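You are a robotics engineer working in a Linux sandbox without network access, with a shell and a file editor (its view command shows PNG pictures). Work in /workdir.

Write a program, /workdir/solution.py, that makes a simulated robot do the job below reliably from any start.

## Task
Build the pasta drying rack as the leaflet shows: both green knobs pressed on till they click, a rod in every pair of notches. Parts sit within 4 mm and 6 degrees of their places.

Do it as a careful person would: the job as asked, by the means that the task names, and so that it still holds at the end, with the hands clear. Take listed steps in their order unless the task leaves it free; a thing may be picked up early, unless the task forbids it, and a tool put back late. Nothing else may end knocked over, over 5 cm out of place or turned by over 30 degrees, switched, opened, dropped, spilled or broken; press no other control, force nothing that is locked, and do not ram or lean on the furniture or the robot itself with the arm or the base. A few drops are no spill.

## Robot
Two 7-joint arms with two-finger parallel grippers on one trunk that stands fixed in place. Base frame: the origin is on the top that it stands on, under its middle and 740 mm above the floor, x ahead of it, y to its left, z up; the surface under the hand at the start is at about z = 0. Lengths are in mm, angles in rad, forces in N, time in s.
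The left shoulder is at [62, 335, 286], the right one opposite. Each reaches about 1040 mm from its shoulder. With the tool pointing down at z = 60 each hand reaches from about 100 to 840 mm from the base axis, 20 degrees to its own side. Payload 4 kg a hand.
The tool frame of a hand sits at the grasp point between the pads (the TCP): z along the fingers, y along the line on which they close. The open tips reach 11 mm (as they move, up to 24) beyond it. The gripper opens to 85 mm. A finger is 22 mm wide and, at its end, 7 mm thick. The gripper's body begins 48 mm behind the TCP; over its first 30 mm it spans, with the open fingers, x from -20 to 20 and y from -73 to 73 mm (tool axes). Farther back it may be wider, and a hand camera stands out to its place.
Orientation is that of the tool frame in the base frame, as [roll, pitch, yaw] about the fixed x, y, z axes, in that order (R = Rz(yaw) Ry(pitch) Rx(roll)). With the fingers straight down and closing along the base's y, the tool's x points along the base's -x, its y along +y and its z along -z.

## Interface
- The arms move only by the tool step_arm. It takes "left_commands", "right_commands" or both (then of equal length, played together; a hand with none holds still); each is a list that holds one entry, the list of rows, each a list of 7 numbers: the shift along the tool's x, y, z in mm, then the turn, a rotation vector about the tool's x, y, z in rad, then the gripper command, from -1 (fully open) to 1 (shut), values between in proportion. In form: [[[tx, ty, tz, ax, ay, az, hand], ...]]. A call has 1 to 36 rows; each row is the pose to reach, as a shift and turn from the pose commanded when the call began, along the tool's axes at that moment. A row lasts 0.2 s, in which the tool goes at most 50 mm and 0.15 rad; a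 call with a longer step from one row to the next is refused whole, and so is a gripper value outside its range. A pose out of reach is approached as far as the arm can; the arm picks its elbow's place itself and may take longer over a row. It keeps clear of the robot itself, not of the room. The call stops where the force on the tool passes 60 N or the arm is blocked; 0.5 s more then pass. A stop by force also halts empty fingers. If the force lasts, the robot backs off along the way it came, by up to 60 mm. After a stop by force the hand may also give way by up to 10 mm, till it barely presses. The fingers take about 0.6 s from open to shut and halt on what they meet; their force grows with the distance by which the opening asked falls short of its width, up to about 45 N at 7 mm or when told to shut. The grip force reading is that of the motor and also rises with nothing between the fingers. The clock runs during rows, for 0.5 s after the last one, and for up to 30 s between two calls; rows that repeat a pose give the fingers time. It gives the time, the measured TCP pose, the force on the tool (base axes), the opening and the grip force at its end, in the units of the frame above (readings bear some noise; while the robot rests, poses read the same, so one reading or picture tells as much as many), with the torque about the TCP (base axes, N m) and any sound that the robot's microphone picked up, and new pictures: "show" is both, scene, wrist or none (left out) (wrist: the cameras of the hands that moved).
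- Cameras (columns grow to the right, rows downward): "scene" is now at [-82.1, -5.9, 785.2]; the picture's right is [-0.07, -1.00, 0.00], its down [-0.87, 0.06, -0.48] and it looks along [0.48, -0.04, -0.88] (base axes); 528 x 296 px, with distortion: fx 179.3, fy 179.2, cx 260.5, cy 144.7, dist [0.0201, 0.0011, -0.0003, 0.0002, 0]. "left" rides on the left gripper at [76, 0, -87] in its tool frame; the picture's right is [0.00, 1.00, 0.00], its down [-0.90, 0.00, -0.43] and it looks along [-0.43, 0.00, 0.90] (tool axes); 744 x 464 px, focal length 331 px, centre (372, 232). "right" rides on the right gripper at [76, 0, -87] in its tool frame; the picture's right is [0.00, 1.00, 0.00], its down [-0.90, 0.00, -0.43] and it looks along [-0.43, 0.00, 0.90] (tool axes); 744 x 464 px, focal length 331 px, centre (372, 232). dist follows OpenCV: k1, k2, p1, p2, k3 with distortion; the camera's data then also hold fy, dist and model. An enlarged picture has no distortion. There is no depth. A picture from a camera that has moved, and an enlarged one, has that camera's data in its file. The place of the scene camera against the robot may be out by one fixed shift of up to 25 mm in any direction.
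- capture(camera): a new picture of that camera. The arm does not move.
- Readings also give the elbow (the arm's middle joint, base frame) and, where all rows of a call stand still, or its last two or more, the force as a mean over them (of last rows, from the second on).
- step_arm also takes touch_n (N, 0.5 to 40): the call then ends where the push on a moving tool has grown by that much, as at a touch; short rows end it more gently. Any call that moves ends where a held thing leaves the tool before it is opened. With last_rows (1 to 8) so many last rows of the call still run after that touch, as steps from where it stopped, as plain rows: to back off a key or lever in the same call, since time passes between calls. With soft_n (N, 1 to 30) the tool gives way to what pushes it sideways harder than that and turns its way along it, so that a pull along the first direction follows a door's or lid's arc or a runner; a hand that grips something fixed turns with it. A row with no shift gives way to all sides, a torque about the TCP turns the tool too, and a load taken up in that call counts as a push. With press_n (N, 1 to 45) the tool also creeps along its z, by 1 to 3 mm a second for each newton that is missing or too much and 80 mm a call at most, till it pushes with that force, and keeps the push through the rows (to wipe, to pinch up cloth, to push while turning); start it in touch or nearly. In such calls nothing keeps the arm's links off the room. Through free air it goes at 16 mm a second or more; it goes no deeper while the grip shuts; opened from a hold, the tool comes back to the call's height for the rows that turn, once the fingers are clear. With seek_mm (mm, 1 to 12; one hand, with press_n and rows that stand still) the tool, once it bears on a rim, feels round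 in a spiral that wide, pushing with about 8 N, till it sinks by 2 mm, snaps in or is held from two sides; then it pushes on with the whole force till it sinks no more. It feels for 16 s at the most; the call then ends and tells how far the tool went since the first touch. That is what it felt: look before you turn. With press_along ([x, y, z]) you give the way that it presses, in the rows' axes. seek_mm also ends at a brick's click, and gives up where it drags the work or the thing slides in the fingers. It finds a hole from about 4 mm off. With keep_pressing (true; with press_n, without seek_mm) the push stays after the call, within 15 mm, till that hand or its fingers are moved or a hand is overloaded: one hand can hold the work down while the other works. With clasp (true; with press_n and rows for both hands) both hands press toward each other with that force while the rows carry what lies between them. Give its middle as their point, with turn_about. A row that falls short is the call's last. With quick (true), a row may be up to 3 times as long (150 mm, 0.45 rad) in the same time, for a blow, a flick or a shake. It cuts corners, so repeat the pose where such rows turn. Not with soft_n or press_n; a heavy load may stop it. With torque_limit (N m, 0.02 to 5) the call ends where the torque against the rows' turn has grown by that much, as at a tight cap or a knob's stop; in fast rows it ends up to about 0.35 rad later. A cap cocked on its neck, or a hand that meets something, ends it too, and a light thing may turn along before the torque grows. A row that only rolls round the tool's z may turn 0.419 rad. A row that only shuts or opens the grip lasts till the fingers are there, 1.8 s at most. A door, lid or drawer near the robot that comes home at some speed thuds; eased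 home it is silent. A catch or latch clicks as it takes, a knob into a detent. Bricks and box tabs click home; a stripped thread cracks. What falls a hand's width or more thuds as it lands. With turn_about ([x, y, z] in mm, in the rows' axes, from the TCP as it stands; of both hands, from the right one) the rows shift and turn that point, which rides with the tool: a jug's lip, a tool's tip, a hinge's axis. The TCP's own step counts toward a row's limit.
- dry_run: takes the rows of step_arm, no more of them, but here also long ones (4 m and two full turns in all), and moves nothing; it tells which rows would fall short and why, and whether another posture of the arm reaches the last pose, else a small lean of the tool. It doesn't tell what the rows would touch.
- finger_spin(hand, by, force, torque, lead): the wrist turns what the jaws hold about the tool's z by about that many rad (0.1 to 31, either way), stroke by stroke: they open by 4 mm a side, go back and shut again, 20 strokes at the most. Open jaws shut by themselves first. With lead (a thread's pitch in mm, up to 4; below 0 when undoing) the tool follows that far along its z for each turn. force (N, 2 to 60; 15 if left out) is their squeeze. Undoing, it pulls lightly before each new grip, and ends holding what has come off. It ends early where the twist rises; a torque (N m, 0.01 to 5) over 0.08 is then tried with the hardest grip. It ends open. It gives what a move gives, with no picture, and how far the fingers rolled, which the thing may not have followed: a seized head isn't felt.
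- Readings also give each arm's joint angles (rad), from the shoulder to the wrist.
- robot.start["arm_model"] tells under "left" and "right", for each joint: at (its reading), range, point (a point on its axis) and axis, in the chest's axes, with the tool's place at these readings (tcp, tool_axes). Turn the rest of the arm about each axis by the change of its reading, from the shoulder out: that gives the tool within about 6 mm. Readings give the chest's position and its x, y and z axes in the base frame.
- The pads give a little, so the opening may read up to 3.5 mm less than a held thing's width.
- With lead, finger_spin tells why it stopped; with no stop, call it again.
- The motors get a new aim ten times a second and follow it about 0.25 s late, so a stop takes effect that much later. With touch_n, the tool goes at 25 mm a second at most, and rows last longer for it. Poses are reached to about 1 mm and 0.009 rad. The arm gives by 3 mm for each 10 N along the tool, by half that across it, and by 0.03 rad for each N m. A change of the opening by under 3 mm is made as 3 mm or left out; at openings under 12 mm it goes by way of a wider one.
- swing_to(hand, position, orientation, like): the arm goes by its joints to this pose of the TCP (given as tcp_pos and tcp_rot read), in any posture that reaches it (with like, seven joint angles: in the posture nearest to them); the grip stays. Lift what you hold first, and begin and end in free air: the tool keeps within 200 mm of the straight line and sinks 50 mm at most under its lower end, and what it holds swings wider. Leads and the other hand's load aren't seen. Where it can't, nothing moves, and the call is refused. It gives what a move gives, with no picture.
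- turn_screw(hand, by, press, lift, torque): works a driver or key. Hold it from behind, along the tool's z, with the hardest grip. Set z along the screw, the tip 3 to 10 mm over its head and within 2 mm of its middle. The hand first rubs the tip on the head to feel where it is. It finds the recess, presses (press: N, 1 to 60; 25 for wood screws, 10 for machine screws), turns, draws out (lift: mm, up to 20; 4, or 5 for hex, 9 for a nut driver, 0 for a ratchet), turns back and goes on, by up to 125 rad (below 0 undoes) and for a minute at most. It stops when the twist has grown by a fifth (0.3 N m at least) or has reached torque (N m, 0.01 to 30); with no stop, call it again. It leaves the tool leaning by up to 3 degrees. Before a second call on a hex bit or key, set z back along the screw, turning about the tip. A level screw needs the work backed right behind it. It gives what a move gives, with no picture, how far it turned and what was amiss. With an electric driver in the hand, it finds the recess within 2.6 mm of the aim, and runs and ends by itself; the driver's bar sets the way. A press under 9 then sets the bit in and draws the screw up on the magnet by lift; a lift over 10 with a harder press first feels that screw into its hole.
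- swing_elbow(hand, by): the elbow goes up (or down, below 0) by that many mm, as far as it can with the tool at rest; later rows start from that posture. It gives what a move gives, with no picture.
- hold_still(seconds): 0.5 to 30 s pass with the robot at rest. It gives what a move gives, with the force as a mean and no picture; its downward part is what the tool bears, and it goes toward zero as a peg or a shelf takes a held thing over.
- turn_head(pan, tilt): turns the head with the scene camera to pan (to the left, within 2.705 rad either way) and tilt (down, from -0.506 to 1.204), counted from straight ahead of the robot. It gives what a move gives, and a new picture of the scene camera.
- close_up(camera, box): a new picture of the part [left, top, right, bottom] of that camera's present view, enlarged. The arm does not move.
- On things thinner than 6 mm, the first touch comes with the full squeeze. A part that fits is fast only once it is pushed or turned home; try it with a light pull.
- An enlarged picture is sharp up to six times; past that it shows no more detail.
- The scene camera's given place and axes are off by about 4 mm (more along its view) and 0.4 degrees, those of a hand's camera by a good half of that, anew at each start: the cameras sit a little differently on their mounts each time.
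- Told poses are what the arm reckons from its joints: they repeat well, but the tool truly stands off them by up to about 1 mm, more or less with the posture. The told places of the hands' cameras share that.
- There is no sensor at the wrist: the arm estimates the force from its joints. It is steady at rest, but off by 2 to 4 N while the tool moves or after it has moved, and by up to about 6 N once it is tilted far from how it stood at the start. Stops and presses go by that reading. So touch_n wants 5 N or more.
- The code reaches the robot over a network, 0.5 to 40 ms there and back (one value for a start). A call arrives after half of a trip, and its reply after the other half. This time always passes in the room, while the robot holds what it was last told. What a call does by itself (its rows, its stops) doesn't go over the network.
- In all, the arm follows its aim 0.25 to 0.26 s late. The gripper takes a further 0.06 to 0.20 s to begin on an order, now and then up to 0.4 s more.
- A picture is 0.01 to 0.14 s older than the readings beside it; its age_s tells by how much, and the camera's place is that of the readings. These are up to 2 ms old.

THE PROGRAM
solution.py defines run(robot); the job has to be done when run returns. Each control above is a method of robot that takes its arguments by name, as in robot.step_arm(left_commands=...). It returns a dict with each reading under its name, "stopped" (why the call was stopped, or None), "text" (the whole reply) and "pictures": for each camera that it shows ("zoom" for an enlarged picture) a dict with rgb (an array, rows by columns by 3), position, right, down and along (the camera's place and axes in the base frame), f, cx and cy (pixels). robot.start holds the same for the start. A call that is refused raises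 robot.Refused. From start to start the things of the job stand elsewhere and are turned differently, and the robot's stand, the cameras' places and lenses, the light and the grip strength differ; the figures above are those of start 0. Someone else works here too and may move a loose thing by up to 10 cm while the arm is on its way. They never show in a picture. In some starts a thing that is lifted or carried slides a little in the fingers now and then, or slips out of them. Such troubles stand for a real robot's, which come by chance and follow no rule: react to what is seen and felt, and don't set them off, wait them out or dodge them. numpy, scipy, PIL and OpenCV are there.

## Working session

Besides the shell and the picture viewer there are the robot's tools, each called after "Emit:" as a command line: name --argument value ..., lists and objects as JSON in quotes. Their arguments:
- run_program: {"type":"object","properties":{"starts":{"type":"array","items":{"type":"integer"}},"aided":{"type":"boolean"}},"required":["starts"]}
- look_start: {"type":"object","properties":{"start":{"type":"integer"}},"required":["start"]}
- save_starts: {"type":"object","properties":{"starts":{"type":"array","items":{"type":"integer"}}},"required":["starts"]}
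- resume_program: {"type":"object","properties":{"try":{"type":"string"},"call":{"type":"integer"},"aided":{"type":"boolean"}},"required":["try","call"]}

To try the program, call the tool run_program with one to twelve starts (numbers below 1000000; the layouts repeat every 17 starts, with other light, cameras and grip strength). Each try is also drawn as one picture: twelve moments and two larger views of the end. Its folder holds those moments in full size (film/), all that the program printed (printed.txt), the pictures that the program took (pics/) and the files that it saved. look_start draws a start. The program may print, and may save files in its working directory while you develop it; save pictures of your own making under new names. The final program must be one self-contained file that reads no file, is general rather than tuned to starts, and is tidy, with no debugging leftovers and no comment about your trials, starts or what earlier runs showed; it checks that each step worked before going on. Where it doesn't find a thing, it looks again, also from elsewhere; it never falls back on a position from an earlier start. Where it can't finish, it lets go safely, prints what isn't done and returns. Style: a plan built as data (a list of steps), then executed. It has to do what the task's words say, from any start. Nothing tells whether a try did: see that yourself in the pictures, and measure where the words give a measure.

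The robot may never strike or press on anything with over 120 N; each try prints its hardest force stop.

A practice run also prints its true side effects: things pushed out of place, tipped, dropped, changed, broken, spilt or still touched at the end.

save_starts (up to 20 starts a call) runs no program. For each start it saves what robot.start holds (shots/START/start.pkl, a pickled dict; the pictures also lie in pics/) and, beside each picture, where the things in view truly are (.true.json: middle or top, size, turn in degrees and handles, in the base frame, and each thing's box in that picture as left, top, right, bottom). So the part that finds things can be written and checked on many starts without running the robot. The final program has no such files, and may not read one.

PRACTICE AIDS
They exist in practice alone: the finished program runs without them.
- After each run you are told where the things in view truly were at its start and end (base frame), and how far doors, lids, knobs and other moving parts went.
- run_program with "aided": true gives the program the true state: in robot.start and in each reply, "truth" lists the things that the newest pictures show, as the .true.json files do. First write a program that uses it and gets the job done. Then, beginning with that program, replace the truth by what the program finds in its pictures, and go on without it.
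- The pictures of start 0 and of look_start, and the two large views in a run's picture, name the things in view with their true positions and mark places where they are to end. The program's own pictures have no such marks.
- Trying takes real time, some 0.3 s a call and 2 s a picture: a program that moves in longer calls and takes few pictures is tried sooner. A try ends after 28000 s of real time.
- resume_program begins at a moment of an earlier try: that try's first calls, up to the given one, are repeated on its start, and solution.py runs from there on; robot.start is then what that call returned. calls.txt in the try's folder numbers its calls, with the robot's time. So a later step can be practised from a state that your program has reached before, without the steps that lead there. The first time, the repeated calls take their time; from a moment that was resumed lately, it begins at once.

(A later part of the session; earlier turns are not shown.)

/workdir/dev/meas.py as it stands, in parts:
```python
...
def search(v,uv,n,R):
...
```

```bash
cd /workdir && cat src/d_vision.py
```

```text
# ----------------------------------------------------------------------------
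# Pictures, colours and the fitting of shapes to pictures
# ----------------------------------------------------------------------------

CAMERA_MOUNT = pose((76, 0, -87), np.array([[0, -0.902, -0.4317], [1, 0, 0], [0, -0.4317, 0.902]]))
SPACING = 4.0


def ramp(values, low, high):
    return np.clip((values - low) / (high - low), 0, 1)


def tints(rgb):
    """Redness, yellowness and brightness, on a log scale."""
    log = np.log(np.asarray(rgb, np.float32) + 4)
    return np.stack([log[..., 0] - log[..., 1], log[..., 1] - log[..., 2], log.mean(axis=-1)], axis=-1)


def table_tint(rgb):
    """The tint of the bare table top, which is the commonest bright, yellowish colour in view."""
    values = tints(cv2.GaussianBlur(rgb[:300], (0, 0), 1.5)[::3, ::3]).reshape(-1, 3)
    values = values[values[:, 2] > np.percentile(values[:, 2], 40)]
    centre = np.array([0.16, 0.27, np.median(values[:, 2])])
    for radius in (0.16, 0.12, 0.09, 0.07):
        near = np.linalg.norm(values[:, :2] - centre[:2], axis=1) < radius
        if near.sum() > 50:
            centre = np.median(values[near], axis=0)
    return centre


def likeness(colour, tint):
    """How much tints, taken relative to the table's, look like a material (0 to 1)."""
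    red, yellow, light = np.moveaxis(tint, -1, 0)
    if colour == "walnut":
        return ramp(red - 0.6 * np.maximum(yellow, 0), 0.0, 0.09) * ramp(-light, 0.15, 0.4) * ramp(-yellow, -0.35, -0.2)
    if colour == "green":
        return ramp(-red, 0.24, 0.4) * ramp(yellow, -0.2, -0.05)
    if colour == "brass":
        return ramp(yellow - np.maximum(red, 0), 0.22, 0.42) * ramp(red, -0.25, -0.12)
    if colour == "marble":
        return ramp(-yellow, 0.05, 0.12) * ramp(light, -0.3, -0.05)
    if colour == "beech":
        return ramp(yellow + red, 0.05, 0.17) * ramp(yellow - 0.7 * red, -0.02, 0.05) * ramp(-yellow, -0.6, -0.45)
    return ramp(-np.hypot(red, yellow), -0.14, -0.08) * ramp(light, -0.6, -0.4)


@dataclass(eq=False)
class Camera:
    """A hand camera: the table's tint in its pictures, and how it sits off its told pose."""
    table: np.ndarray
    correction: np.ndarray = field(default_factory=lambda: np.eye(4))


class View:
    """A picture of a hand camera, with the camera's and the tool's pose in the base frame."""

    def __init__(self, picture, width, source):
        axes = np.array([picture["right"], picture["down"], picture["along"]], float).T
        self.told = pose(picture["position"], Rotation.from_matrix(axes).as_matrix())
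        self.tool = self.told @ inverse(CAMERA_MOUNT)
        self.source = source
        self.focal = float(picture["f"])
        self.coarseness = np.sqrt(self.focal / 331)
        self.centre = np.array([picture["cx"], picture["cy"]], float) - 0.5
        self.image = cv2.GaussianBlur(np.asarray(picture["rgb"], np.float32), (0, 0), 0.7)
        self.size = np.array(self.image.shape[1::-1])
        self.gripper = gripper_shape(width)
        DEBUG('view', self, width)
        self.load = []
        self.table = np.r_[source.table[:2], table_brightness(picture["rgb"], source.table)]

    @property
    def camera(self):
        return self.told @ self.source.correction

    def project(self, points):
        return project(self, apply(inverse(self.camera), points))

    def depth(self, points):
        return apply(inverse(self.camera), points)[..., 2]

    def inside(self, pixels, margin=3):
        return ((pixels >= margin) & (pixels <= self.size - 1 - margin)).all(axis=-1)

    def sample(self, pixels):
        grid = np.asarray(pixels, np.float32)
        return cv2.remap(self.image, grid[..., 0], grid[..., 1], cv2.INTER_LINEAR, borderMode=cv2.BORDER_REPLICATE)

    def like(self, colour, rgb=None):
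        return likeness(colour, tints(self.image if rgb is None else rgb) - self.table)

    def sees(self, points, others=()):
        """Whether the points are in the picture and hidden neither by the fingers nor by other things."""
        seen = self.inside(self.project(points)) & (self.depth(points) > 20)
        for shape, place, grow in [(self.gripper, self.tool, 1.2)] + [(o.shape, o.pose, 0.3) for o in [*self.load, *others]]:
            if seen.any():
                back = inverse(place)
                seen[seen] = ~shape.blocks(apply(back, points[seen]), apply(back, self.camera[:3, 3]), grow)
        return seen

    def unhidden(self, things=()):
        """A mask of the picture that leaves out the fingers and the things."""
        mask = np.ones(self.image.shape[:2], np.uint8)
        for shape, place in [(self.gripper, self.tool)] + [(thing.shape, thing.pose) for thing in [*self.load, *things]]:
            for corners in (apply(place, hull) for hull in shape.hulls):
                if self.depth(corners).min() > 5:
                    cv2.fillConvexPoly(mask, cv2.convexHull(np.int32(self.project(corners))), 0)
        return cv2.erode(mask, np.ones((5, 5), np.uint8))


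def project(view, local):
    return view.centre + view.focal * local[..., :2] / np.maximum(local[..., 2:], 1.0)


@dataclass
class Trace:
    """Points on the visible edges of one material in one view, and the picture's edges near each."""
    view: View
    colour: str
    points: np.ndarray
    pixels: np.ndarray
    normals: np.ndarray
    outline: np.ndarray
    scale: np.ndarray
    offsets: np.ndarray = None
    strengths: np.ndarray = None


def trace(view, shape, place, others=()):
    """Where the shape's edges should appear, a Trace for each material. On an outline the normals point outward."""
    to_camera = inverse(view.camera) @ place
    back = inverse(to_camera)
    tracks = []
    for part in shape.parts:
        edges = [part.edges]
        for vertices in part.rounds:
            hull = cv2.convexHull(np.float32(project(view, apply(to_camera, vertices))), returnPoints=False)[:, 0]
            edges.append(np.stack([vertices[hull], vertices[np.roll(hull, -1)]], axis=1))
        edges = np.concatenate(edges)
        counts = np.maximum(np.linalg.norm(edges[:, 1] - edges[:, 0], axis=1) / 0.4, 1).astype(int)
        which = np.repeat(np.arange(len(edges)), counts)
        step = ((edges[:, 1] - edges[:, 0]) / counts[:, None])[which]
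        points = edges[which, 0] + step * (np.arange(len(which)) - (np.cumsum(counts) - counts)[which] + 0.5)[:, None]
        local = apply(to_camera, points)
        pixels = project(view, local)
        along = project(view, apply(to_camera, points + step)) - pixels
        run = np.cumsum(np.minimum(np.linalg.norm(along, axis=1), 50)) // (SPACING * view.coarseness)
        keep = np.flatnonzero((np.diff(run, prepend=0) > 0) & view.inside(pixels) & (local[:, 2] > 20))
        keep = keep[~shape.blocks(points[keep], back[:3, 3], -0.15)]
        keep = keep[view.sees(apply(place, points[keep]), others)]
        if len(keep) < 3:
            continue
        pixels, scale = pixels[keep], view.focal / local[keep, 2]
        normals = unit(along[keep] @ [[0, 1], [-1, 0]])
        covered = []
        for side in (-1, 1):
            probe = pixels + side * normals * np.maximum(1.0, 0.4 * scale)[:, None]
            rays = np.c_[(probe - view.centre) / view.focal, np.ones(len(probe))] * 3000
            covered.append(part.blocks(apply(back, rays), back[:3, 3]))
        normals[covered[1] & ~covered[0]] *= -1
        outline = covered[0] != covered[1]
        shown = outline | (which[keep] < len(part.edges))
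        if shown.any():
            tracks.append(Trace(view, part.colour, *(a[shown] for a in (points[keep], pixels, normals, outline, scale))))
    return tracks


def match(track, reach):
    """Notes the strongest edges of the picture within reach (mm) across each traced point."""
    view = track.view
    span = np.clip(reach * track.scale, 2.5, 50.0)[:, None]
    offsets = np.arange(-np.ceil(span.max()) - 2, np.ceil(span.max()) + 2.1, 0.5)
    grid = track.pixels[:, None] + offsets[None, :, None] * track.normals[:, None]
    sideways = (track.normals @ [[0, 1], [-1, 0]])[:, None] * view.coarseness
    profile = sum(view.sample(grid + k * sideways) for k in (-1.2, 0, 1.2)) / 3
    slope = np.linalg.norm(profile[:, 5:-3] - profile[:, 3:-5], axis=2)
    contrast = slope / (np.linalg.norm(profile[:, 4:-4], axis=2) + 40)
    like = view.like(track.colour, profile)
    border = np.maximum(like[:, :-8] - like[:, 8:], -0.3)
    offsets = offsets[4:-4]
    before, after = np.roll(slope, 1, axis=1), np.roll(slope, -1, axis=1)
    peak = (slope >= before) & (slope > after) & (np.abs(offsets) < span) & view.inside(grid[:, 4:-4], 1)
    strength = peak * ramp(contrast, 0.012, 0.06) * (1 + np.minimum(contrast, 0.3)) * np.where(
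        track.outline[:, None], 0.3 + 0.7 * border, 0.35)
    fine = np.clip(0.5 * (before - after) / np.minimum(before - 2 * slope + after, -1e-6), -1, 1)
    best = np.argsort(-strength, axis=1)[:, :5]
    track.offsets = np.take_along_axis(offsets + 0.5 * fine, best, axis=1)
    track.strengths = np.take_along_axis(strength, best, axis=1)
    return track


def settle(tracks, frames_of, values, sigma, reach, starts=1):
    """The values (prior: zero, within sigma) that best lay the tracks on the pictures' edges, and their spread.

    frames_of(values) gives each track's camera-from-shape pose. The search is begun at so many
    starts, spread over the reach, so that it isn't caught by a neighbouring parallel edge.
    """
    def across(guess):
        return np.concatenate([((project(t.view, apply(frame, t.points)) - t.pixels) * t.normals).sum(axis=1)
                               for t, frame in zip(tracks, frames_of(guess))])

    jac = np.stack([(across(values + step) - across(values - step)) / 0.002 for step in np.diag(sigma * 0.001)], axis=1)
    offsets, strengths, scale = (np.concatenate([getattr(t, name) for t in tracks]).astype(np.float32)
                                 for name in ("offsets", "strengths", "scale"))
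    offsets -= across(values)[:, None]
    noise = np.concatenate([np.full(len(t.points), 0.45 * t.view.coarseness) for t in tracks])
    share = np.concatenate([np.full(len(t.points), (1 + len(t.points) / 30) ** -0.5) for t in tracks])
    outer = (jac[:, :, None] * jac[:, None]).reshape(len(jac), -1)
    eye, here = np.eye(len(values)), values / sigma
    modes = np.linalg.eigh(jac.T @ jac)[1]
    extent = np.minimum(1.0, 0.6 * reach / np.percentile(np.abs(jac @ modes) / scale[:, None] + 1e-9, 98, axis=0))
    changes = (np.random.default_rng(0).normal(size=(starts, len(values))) * extent) @ modes.T
    changes[0] = 0
    for factor in (0.45, 0.3, 0.2, 0.13, 0.08, 0.05, 0.05):
        width = np.maximum(factor * reach * scale, 1.3 * noise).astype(np.float32)
        miss = offsets - (changes @ jac.T).astype(np.float32)[..., None]
        pull = strengths / (1 + (miss / width[:, None]) ** 2) ** 2
        nearest = pull.argmax(axis=2)
        pull = pull.max(axis=2) * share
        weight = pull / noise**2
        normal = (weight @ outer).reshape(-1, *eye.shape) + eye
        wanted = offsets[np.arange(len(offsets)), nearest]
        changes = np.linalg.solve(normal, ((weight * wanted) @ jac - here)[..., None])[..., 0]
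    best = np.argmax(pull.sum(axis=1) - 0.5 * ((here + changes) ** 2).sum(axis=1))
    return values + changes[best] * sigma, sigma * np.sqrt(np.diag(np.linalg.inv(normal[best])))


def search_rounds(reach):
    """The reach (mm) and the number of starts of each round of a fit."""
    rounds = []
    while reach > 1.6:
        rounds.append((reach, 60))
        reach /= 2.2
    return rounds + [(1.5, 12), (0.8, 1)]


@dataclass
class Fit:
    """A fitted pose. found, missed: mm of its edges that the pictures show and lack. length: of its outline alone.
    support: the share of the outline that is found. fill: how much the colour inside is the part's own.
    """
    pose: np.ndarray
    spread: np.ndarray = None
    found: float = 0.0
    missed: float = 0.0
    length: float = 0.0
    support: float = 0.0
    fill: float = 0.0

    @property
    def evidence(self):
        return self.found - 0.8 * self.missed

    @property
    def good(self):
        return self.length > 20 and self.support > (0.65 if self.fill > 0.35 else 0.8)


def fit(shape, start, views, sigma, reach, others=(), frame=None):
    """Fits the shape's pose to the views. sigma: how far it may shift and turn in the frame (default: at its middle)."""
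    if frame is None:
        frame = start @ shift(*np.mean(shape.bounds, axis=0))
    sigma, inner = np.asarray(sigma, float), inverse(frame) @ start
    values, spread = np.zeros(6), sigma

    def placed(guess):
        return frame @ pose(guess[:3], guess[3:]) @ inner

    for width, starts in search_rounds(reach):
        tracks = [match(t, width) for view in views for t in trace(view, shape, placed(values), others)]
        if not tracks:
            return Fit(start, sigma)
        backs = [inverse(t.view.camera) for t in tracks]
        values, spread = settle(tracks, lambda guess: np.array(backs) @ placed(guess), values, sigma, width, starts)
    return judge(shape, placed(values), views, others, spread)


def judge(shape, place, views, others=(), spread=None):
    """How well the views bear out that the shape is at this place."""
    columns = []
    for track in [match(t, 0.8) for view in views for t in trace(view, shape, place, others)]:
        near = np.abs(track.offsets) < np.maximum(1.1, 0.6 * track.scale)[:, None]
        inward = track.pixels - track.normals * np.maximum(2.0, 1.2 * track.scale)[:, None]
        columns.append(np.c_[(near & (track.strengths > 0.08)).any(axis=1), track.outline,
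                             SPACING * track.view.coarseness / track.scale,
                             track.view.like(track.colour, track.view.sample(inward[None]))[0]])
    if not columns or not np.concatenate(columns)[:, 1].any():
        return Fit(place, spread)
    hits, outline, lengths, fills = np.concatenate(columns).T
    outline = outline > 0
    return Fit(place, spread, lengths @ hits, lengths @ (1 - hits), lengths[outline].sum(), hits[outline].mean(), fills[outline].mean())


def table_brightness(rgb, table):
    """The table's brightness in this picture, whose exposure is its own."""
    values = tints(cv2.GaussianBlur(rgb, (0, 0), 1.5)[::4, ::4]).reshape(-1, 3)
    bare = (np.linalg.norm(values[:, :2] - table[:2], axis=1) < 0.07) & (values[:, 2] > table[2] - 0.6)
    return float(np.median(values[bare, 2])) if bare.mean() > 0.03 else table[2]


def exposure_step(view, zoomed, box):
    """How much brighter an enlarged picture is than the part of the view that it shows."""
    left, top, right, bottom = np.round(box).astype(int)
    return float(tints(zoomed.image[::4, ::4])[..., 2].mean() - tints(view.image[top:bottom, left:right])[..., 2].mean())


def calibrate(cameras, views, base, others):
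    """Corrects the cameras' poses, and the base's, so that all views agree on the base."""
    sigma = np.r_[5, 5, 0.3, 0.001, 0.001, 0.03, np.tile([2, 2, 2.5, 0.004, 0.004, 0.004], len(cameras))]
    level = shift(*base.pose[:2, 3]) @ spin(Z, yaw_of(base.pose))
    values = np.r_[np.zeros(6), np.ravel([[*c.correction[:3, 3], *turn_of(c.correction)] for c in cameras])]

    def poses(guess):
        change, *corrections = (pose(six[:3], six[3:]) for six in guess.reshape(-1, 6))
        return level @ change, dict(zip(cameras, corrections))

    def frames_of(guess):
        place, corrections = poses(guess)
        return [inverse(t.view.told @ corrections[t.view.source]) @ place for t in tracks]

    places = [fit(base.shape, level, [view], [5, 5, 3, 0.003, 0.003, 0.02], 9, others).pose for view in views]
    for reach, width in ((1.2, 12), (1.2, 4), (1.5, 1.5), (0.8, 0.8)):
        tracks = [match(t, reach) for view, place in zip(views, places) for t in trace(view, base.shape, place, others)]
        values = settle(tracks, frames_of, values, sigma, width)[0]
        base.pose, corrections = poses(values)
        places = places if width > 4 else [base.pose] * len(views)
        for camera in cameras:
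            camera.correction = corrections[camera]
```

```bash
cd /workdir && cat src/e_search.py src/f_hand.py
```

```text
# ----------------------------------------------------------------------------
# Finding things anywhere on the table
# ----------------------------------------------------------------------------

CELL = 2.5
TABLE_AREA = np.array([(-80.0, -780.0), (660.0, 780.0)])
QUARTER = np.pi / 2
RACK_TOP = SLAB_TOP + SHOULDER + ARM_HEIGHT
LOW_FLOORS = {"base": [0], "post": [5], "arm": [5], "bar": [5], "knob": [4], "rod": [20, 4]}
HIGH_FLOORS = {"post": [24], "arm": [24, RACK_TOP], "bar": [24, RACK_TOP], "knob": [24, RACK_TOP + 6], "rod": [34, RACK_TOP - 5]}


@dataclass(eq=False)
class Rest:
    """One way for a thing to lie, how likely it is, and the turns about the vertical that its footprint leaves open."""
    kind: str
    turn: np.ndarray
    odds: float = 1.0
    headings: tuple = (0.0,)

    def placed(self, x, y, floor, heading):
        """The thing's pose with its middle over the point and its lowest point on the floor."""
        shape = SHAPES[self.kind]
        middle = apply(self.turn, np.mean(shape.parts[0].bounds, axis=0))
        bottom = apply(self.turn, np.concatenate(shape.hulls))[:, 2].min()
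        return shift(x, y, floor) @ spin(Z, heading) @ shift(-middle[0], -middle[1], -bottom) @ self.turn

    @property
    def size(self):
        return np.ptp(apply(self.turn, np.concatenate(SHAPES[self.kind].parts[0].hulls)), axis=0)


BOTH_WAYS = (0.0, np.pi)
RESTS = [Rest("base", np.eye(4)),
         Rest("post", np.eye(4), 1.0, (0.0, 0.52, 1.05)),
         Rest("post", spin(Y, QUARTER), 0.75, BOTH_WAYS),
         Rest("arm", np.eye(4)),
         Rest("arm", spin(X, QUARTER), 0.75, BOTH_WAYS),
         Rest("arm", spin(X, np.pi), 0.75),
         Rest("arm", spin(Y, QUARTER), 0.5, tuple(np.arange(12) * np.pi / 6)),
         Rest("bar", np.eye(4)),
         Rest("bar", spin(X, QUARTER), 0.6),
         Rest("knob", np.eye(4)),
         Rest("knob", spin(Y, KNOB_TILT), 0.9, tuple(np.arange(10) * np.pi / 5)),
         Rest("knob", spin(X, np.pi), 0.8),
         Rest("rod", np.eye(4))]


class Overview:
    """Pictures of an area, laid together as if seen from straight above. The known things are left out."""

    def __init__(self, views, known=(), area=TABLE_AREA):
        self.views, self.known, self.origin = views, known, area[0]
        self.size = tuple(((area[1] - area[0]) / CELL).astype(int))
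        self.open = [view.unhidden(known) for view in views]
        self.votes = {}

    def slice(self, colour, height):
        """From -1 to 1 for each cell: whether the pictures show this colour where it would be at this height."""
        if colour not in self.votes:
            self.votes[colour] = [np.dstack([(2 * view.like(colour) - 1) * mask, mask]).astype(np.float32)
                                  for view, mask in zip(self.views, self.open)]
        total = 0
        for view, votes in zip(self.views, self.votes[colour]):
            plane = inverse(view.camera)[:3] @ np.array([[CELL, 0, self.origin[0]], [0, CELL, self.origin[1]], [0, 0, height], [0, 0, 1]])
            lens = np.array([[view.focal, 0, view.centre[0]], [0, view.focal, view.centre[1]], [0, 0, 1]])
            total = total + cv2.warpPerspective(votes, lens @ plane, self.size, flags=cv2.INTER_LINEAR | cv2.WARP_INVERSE_MAP)
        return total[..., 0] / (total[..., 1] + 0.3)

    def patches(self, colour, heights, length, width, count):
        """The likeliest places (x, y, heading) of patches of this colour and size that stand out from their surroundings."""
        votes = np.mean([self.slice(colour, height) for height in heights], axis=0)
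        reach = int(np.hypot(length, width) / 2 / CELL) + 7
        dy, dx = np.mgrid[-reach:reach + 1, -reach:reach + 1] * CELL
        headings = np.arange(0, np.pi, 0.05 if length > 2 * width else 4)
        scores = []
        for heading in headings:
            along, across = dx * np.cos(heading) + dy * np.sin(heading), dy * np.cos(heading) - dx * np.sin(heading)
            outside = np.maximum(np.abs(along) - length / 2, np.abs(across) - width / 2)
            inner, ring = ramp(-outside, 0, CELL), (outside > 4) & (outside < 12)
            kernel = inner / inner.sum() - 0.5 * ring / ring.sum()
            scores.append(cv2.filter2D(votes, -1, kernel.astype(np.float32), borderType=cv2.BORDER_CONSTANT))
        best, heading = np.max(scores, axis=0), headings[np.argmax(scores, axis=0)]
        found = []
        while len(found) < count and best.max() > 0.25:
            row, column = np.unravel_index(best.argmax(), best.shape)
            found.append((*(self.origin + CELL * np.array([column, row])), heading[row, column]))
            blank = ((float(column), float(row)), (1.3 * length / CELL, (width + 22) / CELL), float(np.degrees(heading[row, column])))
            cv2.fillConvexPoly(best, cv2.boxPoints(blank).astype(np.int32), 0)
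        return found

    def sticks(self, colour, length, count):
        """The likeliest middles and directions of sticks of this colour and length that lean or hang."""
        corner, cell = np.r_[self.origin, 0], np.array([CELL, CELL, 8])
        volume = np.dstack([self.slice(colour, height).T for height in np.arange(40) * cell[2]])
        solid = corner + cell * np.argwhere(volume > 0.5)
        solid = solid[solid[:, 2] > 35]
        if not len(solid):
            return []
        ends = solid[np.random.default_rng(0).integers(len(solid), size=(2, 100000))]
        ends = ends[:, np.abs(np.linalg.norm(ends[1] - ends[0], axis=1) / length - 0.65) < 0.3]
        middles, axes = ends.mean(axis=0), unit(ends[1] - ends[0])
        lines = middles[:, None] + axes[:, None] * np.linspace(-0.45, 0.45, 15)[:, None] * length

        def votes(points):
            return map_coordinates(volume, np.moveaxis((points - corner) / cell, -1, 0), order=1, cval=-1).mean(axis=1)

        aside = 22 * unit(np.cross(axes, Z))[:, None]
        scores = votes(lines) - 0.25 * (votes(lines + aside) + votes(lines - aside))
        found = []
        while len(found) < count and scores.max(initial=0) > 0.5:
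            best = scores.argmax()
            found.append((middles[best], axes[best]))
            scores[np.linalg.norm(np.cross(middles - middles[best], axes[best]), axis=1) < 20] = 0
        return found


def best_views(views, shape, place, others=(), count=4):
    """The views that show most of the shape."""
    worth = [sum(len(t.points) for t in trace(view, shape, place, others)) for view in views]
    return [views[k] for k in np.argsort(worth)[::-1][:count] if worth[k] > 10]


def same_thing(a, b):
    """Whether two things of one material take up much the same room."""
    if a.shape.parts[0].colour != b.shape.parts[0].colour:
        return False
    near = cdist(*(apply(thing.pose, part_spheres(thing.shape)[:, :3]) * [1, 1, 0.5] for thing in (a, b))) < 17
    return max(near.any(axis=0).mean(), near.any(axis=1).mean()) > 0.5


def strongest(fits):
    return max(fits, key=lambda result: result.evidence)


def fit_sliding(thing, views, sigma, reach, others=(), frame=None, span=0):
    """Fits a thing and, if it is long, tries it up to span along its length too: little but its ends shows such a move."""
    result = fit(thing.shape, thing.pose, views, sigma, reach, others, frame)
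    if not thing.is_long or not span:
        return result
    axis = Thing(thing.kind, result.pose).axis
    slid = strongest(judge(thing.shape, shift(*axis * distance) @ result.pose, views, others)
                     for distance in np.arange(-span, span + 1, 6) if distance)
    slid = fit(thing.shape, slid.pose, views, sigma, 5, others, frame)
    return strongest([result, slid]) if slid.missed < result.missed - 5 else result


def fit_resting(thing, views, others, span=0):
    """Fits a thing that stands or lies on something, keeping it level but for the slope of a long one."""
    frame = shift(*thing.middle) @ spin(Z, thing.heading)
    sigma = [6, 6, 2.5, 0.002, 0.03, 0.08] if thing.is_lying else [6, 6, 2.5, 0.002, 0.002, 0.3]
    return fit_sliding(thing, views, sigma, 9, others, frame, span)


def fit_leaning(thing, views, others, reach):
    """Fits a long thing that may be tilted and rolled, as where it leans on something."""
    return fit_sliding(thing, views, [6, 6, 6, 0.05, 0.06, 0.06], reach, others, frame_along(thing.middle, thing.axis), 48)


def is_notched(rod, views, others):
    """Whether what looks like a rod is light and dark by turns, as are the strips that the rods lie on."""
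    points, steps = apply(rod.pose, np.outer(np.linspace(-120, 120, 61), X)), [0.0]
    for view in views:
        seen = view.sees(points, others)
        steps += list(np.diff(tints(view.sample(view.project(points)[None]))[0, seen, 2]))
    return np.median(np.abs(steps)) > 0.04


@dataclass
class Sighting:
    """A fit of a kind of thing, and how likely it is to lie like that."""
    kind: str
    odds: float
    fit: Fit


def resting(overview, wanted, floors, odds=1.0):
    """Sightings of each wanted kind, in each way it can lie, wherever there is a patch of its colour and size."""
    for rest in (rest for rest in RESTS if rest.kind in wanted):
        shape, (length, width, height) = SHAPES[rest.kind], rest.size
        for floor in floors[rest.kind]:
            heights = floor + height * np.array([0.25, 0.5, 0.75] if height > 50 else [0.6])
            for x, y, heading in overview.patches(shape.parts[0].colour, heights, length, width, wanted[rest.kind] + 3):
                starts = [Thing(rest.kind, rest.placed(x, y, floor, heading + turn)) for turn in rest.headings]
                views = best_views(overview.views, shape, starts[0].pose, overview.known)
                for start in starts if views else ():
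                    yield Sighting(rest.kind, odds * rest.odds, fit_resting(start, views, overview.known))


def leaning(overview, wanted, odds):
    """Sightings of each long kind that is wanted, wherever there is a slanting stick of its colour and length."""
    for kind in wanted:
        shape, rests = SHAPES[kind], [rest for rest in RESTS if rest.kind == kind and rest.size[0] > 100]
        for middle, axis in overview.sticks(shape.parts[0].colour, rests[0].size[0], wanted[kind] + 1) if rests else ():
            for rest, turn in ((rest, turn) for rest in rests for turn in rest.headings):
                start = Thing(kind, frame_along(middle, axis) @ rest.placed(0, 0, -rest.size[2] / 2, turn))
                views = best_views(overview.views, shape, start.pose, overview.known)
                yield Sighting(kind, odds * rest.odds, fit_leaning(start, views, overview.known, 9))


def likeliest(sightings, wanted, overview, doubted):
    """The things, up to so many of each kind, that are best borne out. A place counts less each time it was doubted."""
    merit = {}
    for sighting in sorted(sightings, key=lambda sighting: -sighting.odds * sighting.fit.evidence):
        thing, result = Thing(sighting.kind, sighting.fit.pose), sighting.fit
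        if result.support < 0.55 or result.fill < 0.3 or any(same_thing(thing, other) for other in [*overview.known, *merit]):
            continue
        if thing.kind != "rod" or not is_notched(thing, overview.views, overview.known):
            merit[thing] = result.support + 0.5 * sighting.odds - 0.3 * sum(same_thing(thing, other) for other in doubted)
            DEBUG('sight', thing, result, merit[thing])
    ranked = sorted(merit, key=merit.get, reverse=True)
    return [thing for kind, count in wanted.items() for thing in [t for t in ranked if t.kind == kind][:count]]


def find_leaflet(views):
    """The leaflet, which leans back from a long white strip on the table; None if it isn't seen."""
    shape, fits = SHAPES["leaflet"], [Fit(None)]
    for x, y, heading in Overview(views).patches("marble", [3], 420, 14, 4):
        away = heading + (np.pi if x * np.sin(heading) - y * np.cos(heading) > 0 else 0)
        foot = shift(x, y) @ spin(Z, away) @ shift(y=-6)
        fits.append(fit(shape, foot @ spin(X, np.pi / 3), views, [15, 8, 1, 0.02, 0.002, 0.04], 14, frame=foot))
    best = strongest(fits)
    DEBUG('fit', 'leaflet', best)
    return Thing("leaflet", best.pose) if best.support > 0.4 else None


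def first_base(cameras, views):
    """The base, with the cameras calibrated on it; None if it isn't seen."""
    before = [camera.correction for camera in cameras]
    for sighting in sorted(resting(Overview(views), {"base": 1}, LOW_FLOORS), key=lambda sighting: -sighting.fit.evidence)[:2]:
        base = Thing("base", sighting.fit.pose)
        calibrate(cameras, views, base, ())
        verdict = judge(base.shape, base.pose, views)
        DEBUG('fit', 'base', verdict)
        if verdict.support > 0.6:
            return base
        for camera, correction in zip(cameras, before):
            camera.correction = correction
    return None
# ----------------------------------------------------------------------------
# One arm with its gripper and camera
# ----------------------------------------------------------------------------

FULL_OPENING = 85.0
GIVE = 0.3  # mm that the arm yields for each newton


class Hand:
    """Moves one arm in base-frame poses and takes pictures with its camera."""

    def __init__(self, robot, name, readings):
        self.robot, self.name, self.readings = robot, name, readings
        chest = pose(readings["chest position"], np.array(readings["chest axes"], float).T)
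        self.arm = Kinematics(readings["arm_model"][name], chest)
        self.side = np.sign(self.arm.shoulder[1])
        self.aim = self.pose
        self.opening = min(self.width, FULL_OPENING)
        self.camera = Camera(table_tint(readings["pictures"][name]["rgb"]))
        self.held, self.grasp, self.grip = None, None, None
        self.clicked = False

    @property
    def pose(self):
        turn = Rotation.from_euler("xyz", self.readings[self.name + "_tcp_rot"]).as_matrix()
        return pose(self.readings[self.name + "_tcp_pos"], turn)

    @property
    def joints(self):
        return np.array(self.readings[self.name + "_joint angles"], float)

    @property
    def width(self):
        return float(self.readings[self.name + "_width"])

    @property
    def force(self):
        return np.array(self.readings[self.name + "_force"], float)

    def call(self, control, **arguments):
        try:
            return getattr(self.robot, control)(**arguments)
        except self.robot.Refused as refusal:
            raise Trouble(f"{control} was refused") from refusal

    def note(self, reply, aim=None):
        """Keeps the readings of a reply; returns why the call stopped, if it did."""
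        self.readings.update({key: value for key, value in reply.items() if key != "pictures"})
        self.clicked |= any(line.startswith("heard") and ("snap" in line or "click" in line) for line in reply["text"].splitlines())
        DEBUG('reply', self, reply)
        if aim is not None:
            distance, angle = gap(aim, self.pose)
            self.aim = self.pose if reply["stopped"] or distance > 2.5 or angle > 0.02 else aim
        return reply["stopped"]

    def is_at(self, target):
        distance, angle = gap(target, self.pose)
        return distance < 4 and angle < 0.03

    def row(self, target):
        change = inverse(self.aim) @ target
        return [*change[:3, 3].tolist(), *turn_of(change).tolist(), 1 - 2 * self.opening / FULL_OPENING]

    def play(self, rows, aim, **options):
        return self.note(self.call("step_arm", **{self.name + "_commands": [rows]}, **options), aim)

    def follow(self, poses, **options):
        """Moves through the poses, a row for each; returns why it stopped, if it did."""
        poses = list(poses)
        while poses:
            rows, last = [], self.aim
            while poses and len(rows) < 34 and gap(self.aim, last)[1] < 2.6:
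                distance, angle = gap(last, poses[0])
                share = 1 / max(distance / 48, angle / 0.145, 1)
                last = poses.pop(0) if share == 1 else blend(last, poses[0], share)
                rows.append(self.row(last))
            stopped = self.play(rows, last, **options)
            if stopped or not self.is_at(last):
                return stopped
        return None

    def go(self, target, speed=40.0, rest=0, **options):
        """A straight move, at speed mm a row; returns why it stopped, if it did."""
        distance, angle = gap(self.aim, target)
        count = int(max(distance / speed, angle / 0.12)) + 1
        return self.follow([blend(self.aim, target, k / count) for k in range(1, count + 1)] + [target] * rest, **options)

    def move(self, target, speed=40.0, rest=0):
        """A straight move that has to get there."""
        for _ in range(2):
            if self.go(target, speed, rest):
                break
            if self.is_at(target):
                return
        raise Trouble("a move fell short")

    def swing(self, target, joints):
        """A move by the joints, into the posture nearest to the given one."""
        angles = Rotation.from_matrix(target[:3, :3]).as_euler("xyz")
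        reply = self.call("swing_to", hand=self.name, position=target[:3, 3].tolist(), orientation=angles.tolist(), like=joints.tolist())
        if self.note(reply, target):
            raise Trouble("a move was stopped")

    def can_reach(self, targets):
        """The posture in which the arm, going on from its present one, reaches the last target; None if it can't."""
        joints = self.joints[None]
        for target in targets:
            joints, reached = self.arm.polish(target[None], joints, rounds=8)
            if not reached[0] or self.arm.slack(joints)[0] < 0.05:
                return None
        return joints[0]

    def set_opening(self, opening):
        self.opening = opening
        return self.go(self.aim, rest=2)

    def press(self, force):
        """Creeps down till it pushes with this force, then eases off."""
        self.play([self.row(self.aim)] * 8, None, press_n=force, press_along=(-self.aim[2, :3]).tolist())
        self.aim = self.pose
        self.go(shift(z=GIVE * max(self.force[2] - 4, 0)) @ self.aim)
        self.aim = self.pose

    def wait(self, seconds=0.5):
        self.note(self.call("hold_still", seconds=seconds))

    def look(self):
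        """A picture taken at rest."""
        self.wait()
        return View(self.call("capture", camera=self.name)["pictures"][self.name], self.width, self.camera)

    def zoom(self, view, points, margin=8.0):
        """An enlarged picture of these points, with a margin in mm; None if they are out of the picture."""
        points = np.atleast_2d(points)
        pixels = view.project(points)
        if not view.inside(pixels.mean(axis=0), -10):
            return None
        pad = margin * view.focal / view.depth(points).min()
        share = np.clip(((np.ptp(pixels, axis=0) + 2 * pad) / view.size).max(), 1 / 5, 0.8)
        half = view.size * share / 2
        centre = np.clip((pixels.min(axis=0) + pixels.max(axis=0)) / 2, half, view.size - half)
        box = np.r_[centre - half, centre + half]
        zoomed = View(self.call("close_up", camera=self.name, box=box.tolist())["pictures"]["zoom"], self.width, self.camera)
        zoomed.table = view.table + [0, 0, exposure_step(view, zoomed, box)]
        return zoomed
```

```bash
cd /workdir && cat dev/sub.py; cat dev/lg.sh; ls runs | tail -50 | tr '\n' ' '; echo; grep -h "fit held" runs/019_*/log.txt runs/02*/log.txt | python3 -c "
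import sys,re,collections
d=collections.defaultdict(list)
for l in sys.stdin:
    m=re.search(r'held (\w+) \((\d+)\).* sup ([\d.]+) fill ([\d.]+)',l)
    if m: d[m[1]].append((int(m[2]),float(m[3]),float(m[4])))
import numpy as np
for k,v in d.items():
    v=np.array(v); print(k,len(v),'sup pct',np.percentile(v[:,1],[0,1,5,50]).round(2),'fill pct',np.percentile(v[:,2],[0,1,5,50]).round(2),'lowfill',[(int(a),b,c) for a,b,c in v.tolist() if c<0.35][:20])
"; grep -h "fit examine" runs/019_*/log.txt runs/02*/log.txt | python3 -c "
import sys,re,collections
d=collections.defaultdict(list)
for l in sys.stdin:
    m=re.search(r'examine (\w+) .* sup ([\d.]+) fill ([\d.]+)',l)
    if m: d[m[1]].append((float(m[2]),float(m[3])))
import numpy as np
for k,v in d.items():
    print(k,len(v),sorted(x for x in v if x[0]<0.85))
"
```

```text
def sub(path,old,new):
    path='/workdir/'+path; s=open(path).read(); assert s.count(old)==1,(path,old,s.count(old)); open(path,'w').write(s.replace(old,new))
def between(path,start,end,new):
    path='/workdir/'+path; s=open(path).read(); a=s.index(start); b=s.index(end,a) if end else len(s); open(path,'w').write(s[:a]+new+s[b:])
#!/bin/bash
# lg.sh run from to : log lines between robot times
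awk -v a=${2:-0} -v b=${3:-99999} '{t=substr($0,2,6)+0; if(t>=a&&t<=b) print}' /workdir/runs/$1/log.txt | grep -v " sight \| again \|fit leaflet\|] things" | sed -e 's/ \+/ /g' -e 's/\[ /[/g' -e 's/ \]/]/g' -e 's/stopped in row . (\(left\|right\) hand): the force on the tool changed by as much as was asked.*/touch/' -e 's/spread \[[^]]*\]//' | cut -c1-${4:-230}
016_start5 016_start6 016_start7 016_start8 016_start9 017_start15 018_start0 018_start1 018_start2 018_start5 019_start17 019_start18 019_start19 019_start20 019_start21 019_start22 019_start23 019_start24 019_start25 019_start26 019_start27 019_start28 020_start29 020_start30 020_start31 020_start32 020_start33 020_start34 020_start35 020_start36 020_start42 020_start43 020_start44 020_start45 021_start51 021_start52 021_start53 021_start54 021_start55 021_start56 021_start57 021_start58 022_start59 022_start60 022_start61 022_start62 022_start63 022_start64 022_start65 022_start66 
post 271 sup pct [0.81 0.86 0.9  0.99] fill pct [0.7  0.79 0.87 0.94] lowfill []
arm 249 sup pct [0.87 0.92 0.96 0.99] fill pct [0.01 0.49 0.82 0.98] lowfill [(19, 0.87, 0.01)]
bar 136 sup pct [0.91 0.94 0.96 1.  ] fill pct [0.69 0.71 0.8  0.99] lowfill []
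knob 295 sup pct [0.89 0.92 0.95 0.99] fill pct [0.27 0.43 0.52 0.78] lowfill [(1, 1.0, 0.27), (1, 0.99, 0.28)]
rod 700 sup pct [0.81 0.91 0.97 1.  ] fill pct [0.43 0.48 0.58 1.  ] lowfill []
post 102 [(0.18, 0.0), (0.52, 0.5), (0.58, 0.57), (0.59, 0.57), (0.83, 0.87), (0.84, 0.81)]
arm 96 [(0.31, 0.08), (0.4, 0.38), (0.63, 0.87), (0.67, 0.86), (0.7, 0.95), (0.71, 0.93), (0.73, 0.92), (0.73, 0.94), (0.77, 0.92), (0.78, 0.97)]
bar 51 [(0.78, 0.71)]
knob 100 [(0.84, 0.75), (0.84, 0.82)]
rod 256 [(0.06, 0.0), (0.31, 0.0), (0.34, 0.0), (0.44, 0.44), (0.46, 0.49), (0.52, 0.47), (0.56, 0.41), (0.6, 0.52), (0.61, 0.52), (0.63, 0.59), (0.64, 0.54), (0.64, 1.0), (0.65, 0.57), (0.67, 0.47), (0.69, 0.84), (0.73, 0.52), (0.75, 0.9), (0.77, 0.97), (0.77, 0.99), (0.79, 0.76), (0.8, 0.95), (0.81, 0.92), (0.81, 0.95), (0.82, 0.85)]
```

```bash
cd /workdir && grep -H "fit examine" runs/019_*/log.txt runs/02*/log.txt | python3 -c "
import sys,re
for l in sys.stdin:
    m=re.search(r'runs/(\S+)/log.txt:\[ *([\d.]+)\].*examine (\w+) (\[.*?\]) rpy(\[.*?\]) sup ([\d.]+) fill ([\d.]+).*#(\d+)',l)
    if m and float(m[6])<0.8: print(m[1],m[2],m[3],re.sub(' +',' ',m[4]),re.sub(' +',' ',m[5]),m[6],m[7],'#'+m[8])
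"; grep -h "fit mate" runs/019_*/log.txt runs/02*/log.txt | python3 -c "
import sys,re,collections
d=collections.defaultdict(list)
for l in sys.stdin:
    m=re.search(r'mate (\w+) .* sup ([\d.]+) fill ([\d.]+).* len (\d+)',l)
    if m: d[m[1]].append((float(m[2]),float(m[3]),int(m[4])))
import numpy as np
for k,v in d.items():
    v=np.array(v); print(k,len(v),'sup pct',np.percentile(v[:,0],[0,1,5,50]).round(2),'fill pct',np.percentile(v[:,1],[0,1,5,50]).round(2),[tuple(x) for x in v.tolist() if x[0]<0.85 or x[1]<0.35][:30])
"
```

```text
019_start20 257.2 arm [203.3 475.3 7.5] [-0.1 -2.7 59.8] 0.78 0.97 #19
019_start21 266.1 arm [197.7 295.3 7.2] [-0.1 -2.7 59.3] 0.73 0.92 #19
019_start21 752.8 rod [ 313.5 -277.2 12.1] [ -0. 0.1 166.8] 0.52 0.47 #102
019_start26 233.2 arm [191.9 215. 8. ] [ -0.1 2.7 111.6] 0.71 0.93 #13
019_start28 159.9 post [451.2 328.8 25.6] [ 0. -0.1 -0.7] 0.52 0.50 #1
020_start33 252.5 arm [193.6 501.9 7.5] [ -0.1 2.6 125.1] 0.63 0.87 #21
020_start33 440.3 arm [193.5 502. 7.1] [ -0.2 2.5 125.1] 0.67 0.86 #36
020_start43 230.7 arm [192.5 214.6 7.5] [ -0.1 2.7 111.7] 0.70 0.95 #15
021_start52 812.7 rod [333. -42.7 7.2] [-0. 0.2 9.3] 0.69 0.84 #101
021_start53 993.3 rod [ 259.3 -215.2 12.8] [ -0. 0. 174.4] 0.61 0.52 #113
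021_start54 407.5 arm [202.4 474.5 8.3] [-0. -2.7 59.9] 0.77 0.92 #27
021_start54 596.8 bar [141.3 500.5 123.5] [ 91.5 -89.9 39.9] 0.78 0.71 #52
021_start54 1176.6 rod [ 374.1 -255.6 16.4] [ -0. 5.7 104.6] 0.75 0.90 #127
021_start55 570.2 arm [198.3 295. 6.4] [-0. -2.5 59.2] 0.73 0.94 #40
021_start55 1101.2 rod [ 293.7 -273.7 17.9] [ 0. 0.4 166.6] 0.64 0.54 #116
021_start55 1203.5 rod [ 270.5 -451.4 12.4] [ 0. -0.1 166.5] 0.56 0.41 #130
021_start55 1360.0 rod [ -77.7 -125.1 249.3] [-0.1 1. 90. ] 0.34 0.00 #151
021_start55 1580.8 rod [ 293.2 -271.9 12.6] [ 0. -0.2 166.5] 0.63 0.59 #185
021_start55 1762.6 rod [ 323.9 -280.9 19.5] [ 0. -0.1 166.6] 0.67 0.47 #212
021_start57 1080.3 rod [ -68. -112.9 249.2] [-0. 0.4 90.1] 0.31 0.00 #128
021_start57 1566.0 rod [ 338.7 -210.5 12.8] [ 0. -0. 172.2] 0.65 0.57 #196
021_start57 1714.8 rod [ 342.5 -105.4 13.4] [ -0. -0.2 162.8] 0.46 0.49 #218
021_start57 1823.4 rod [ 301.7 -282. 19.9] [ 0. -0.1 162.7] 0.60 0.52 #232
021_start57 1974.5 rod [-71.9 235.1 250.5] [-0. -0.8 90.3] 0.06 0.00 #253
021_start57 2169.2 rod [ 324.7 -102.4 19.6] [ -0. -0.2 162.8] 0.73 0.52 #280
021_start57 2367.6 rod [ 350.9 -106. 14.5] [ -0. -0.4 163. ] 0.44 0.44 #308
022_start59 881.6 rod [80.4 67.1 0.6] [ -0. -0.7 112.6] 0.77 0.97 #95
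022_start60 1400.7 rod [ 396.3 -291.3 16.8] [-0. 1.2 12.6] 0.79 0.76 #179
022_start63 793.1 arm [373.9 158.8 72.8] [-84.6 88.4 8.5] 0.40 0.38 #50
022_start64 447.6 arm [225.4 471.2 145.7] [-85. 90. 20.3] 0.31 0.08 #33
022_start65 1273.3 rod [469.9 487.1 6.6] [ 0. -0.5 0.3] 0.64 1.00 #147
022_start65 1442.8 rod [472.2 487.3 7.5] [ 0. -0.1 0.1] 0.77 0.99 #174
022_start66 260.9 post [348.1 9.4 35.6] [-163.8 88.9 -80.3] 0.58 0.57 #7
022_start66 446.9 post [348.3 9.8 35.7] [-148. 88.8 -64.4] 0.59 0.57 #12
022_start66 1011.4 post [ 430.8 -107.5 18.8] [-0. -0. 62.3] 0.18 0.00 #37
base 82 sup pct [0.87 0.89 0.91 0.96] fill pct [0.31 0.54 0.66 0.74] [(0.98, 0.31, 2149.0)]
post 242 sup pct [0.79 0.8  0.89 0.96] fill pct [0.08 0.11 0.3  0.77] [(0.99, 0.1, 123.0), (0.93, 0.15, 232.0), (0.79, 0.84, 206.0), (1.0, 0.08, 156.0), (0.81, 0.75, 203.0), (0.89, 0.14, 211.0), (0.96, 0.17, 251.0), (0.95, 0.24, 155.0), (0.98, 0.09, 157.0), (0.95, 0.3, 195.0), (1.0, 0.23, 527.0), (0.96, 0.16, 217.0), (0.79, 0.18, 120.0), (1.0, 0.13, 156.0), (0.97, 0.33, 509.0), (0.96, 0.21, 208.0), (0.79, 0.75, 197.0)]
arm 428 sup pct [0.87 0.91 0.94 0.98] fill pct [0.33 0.69 0.74 0.89] [(0.98, 0.33, 666.0)]
```

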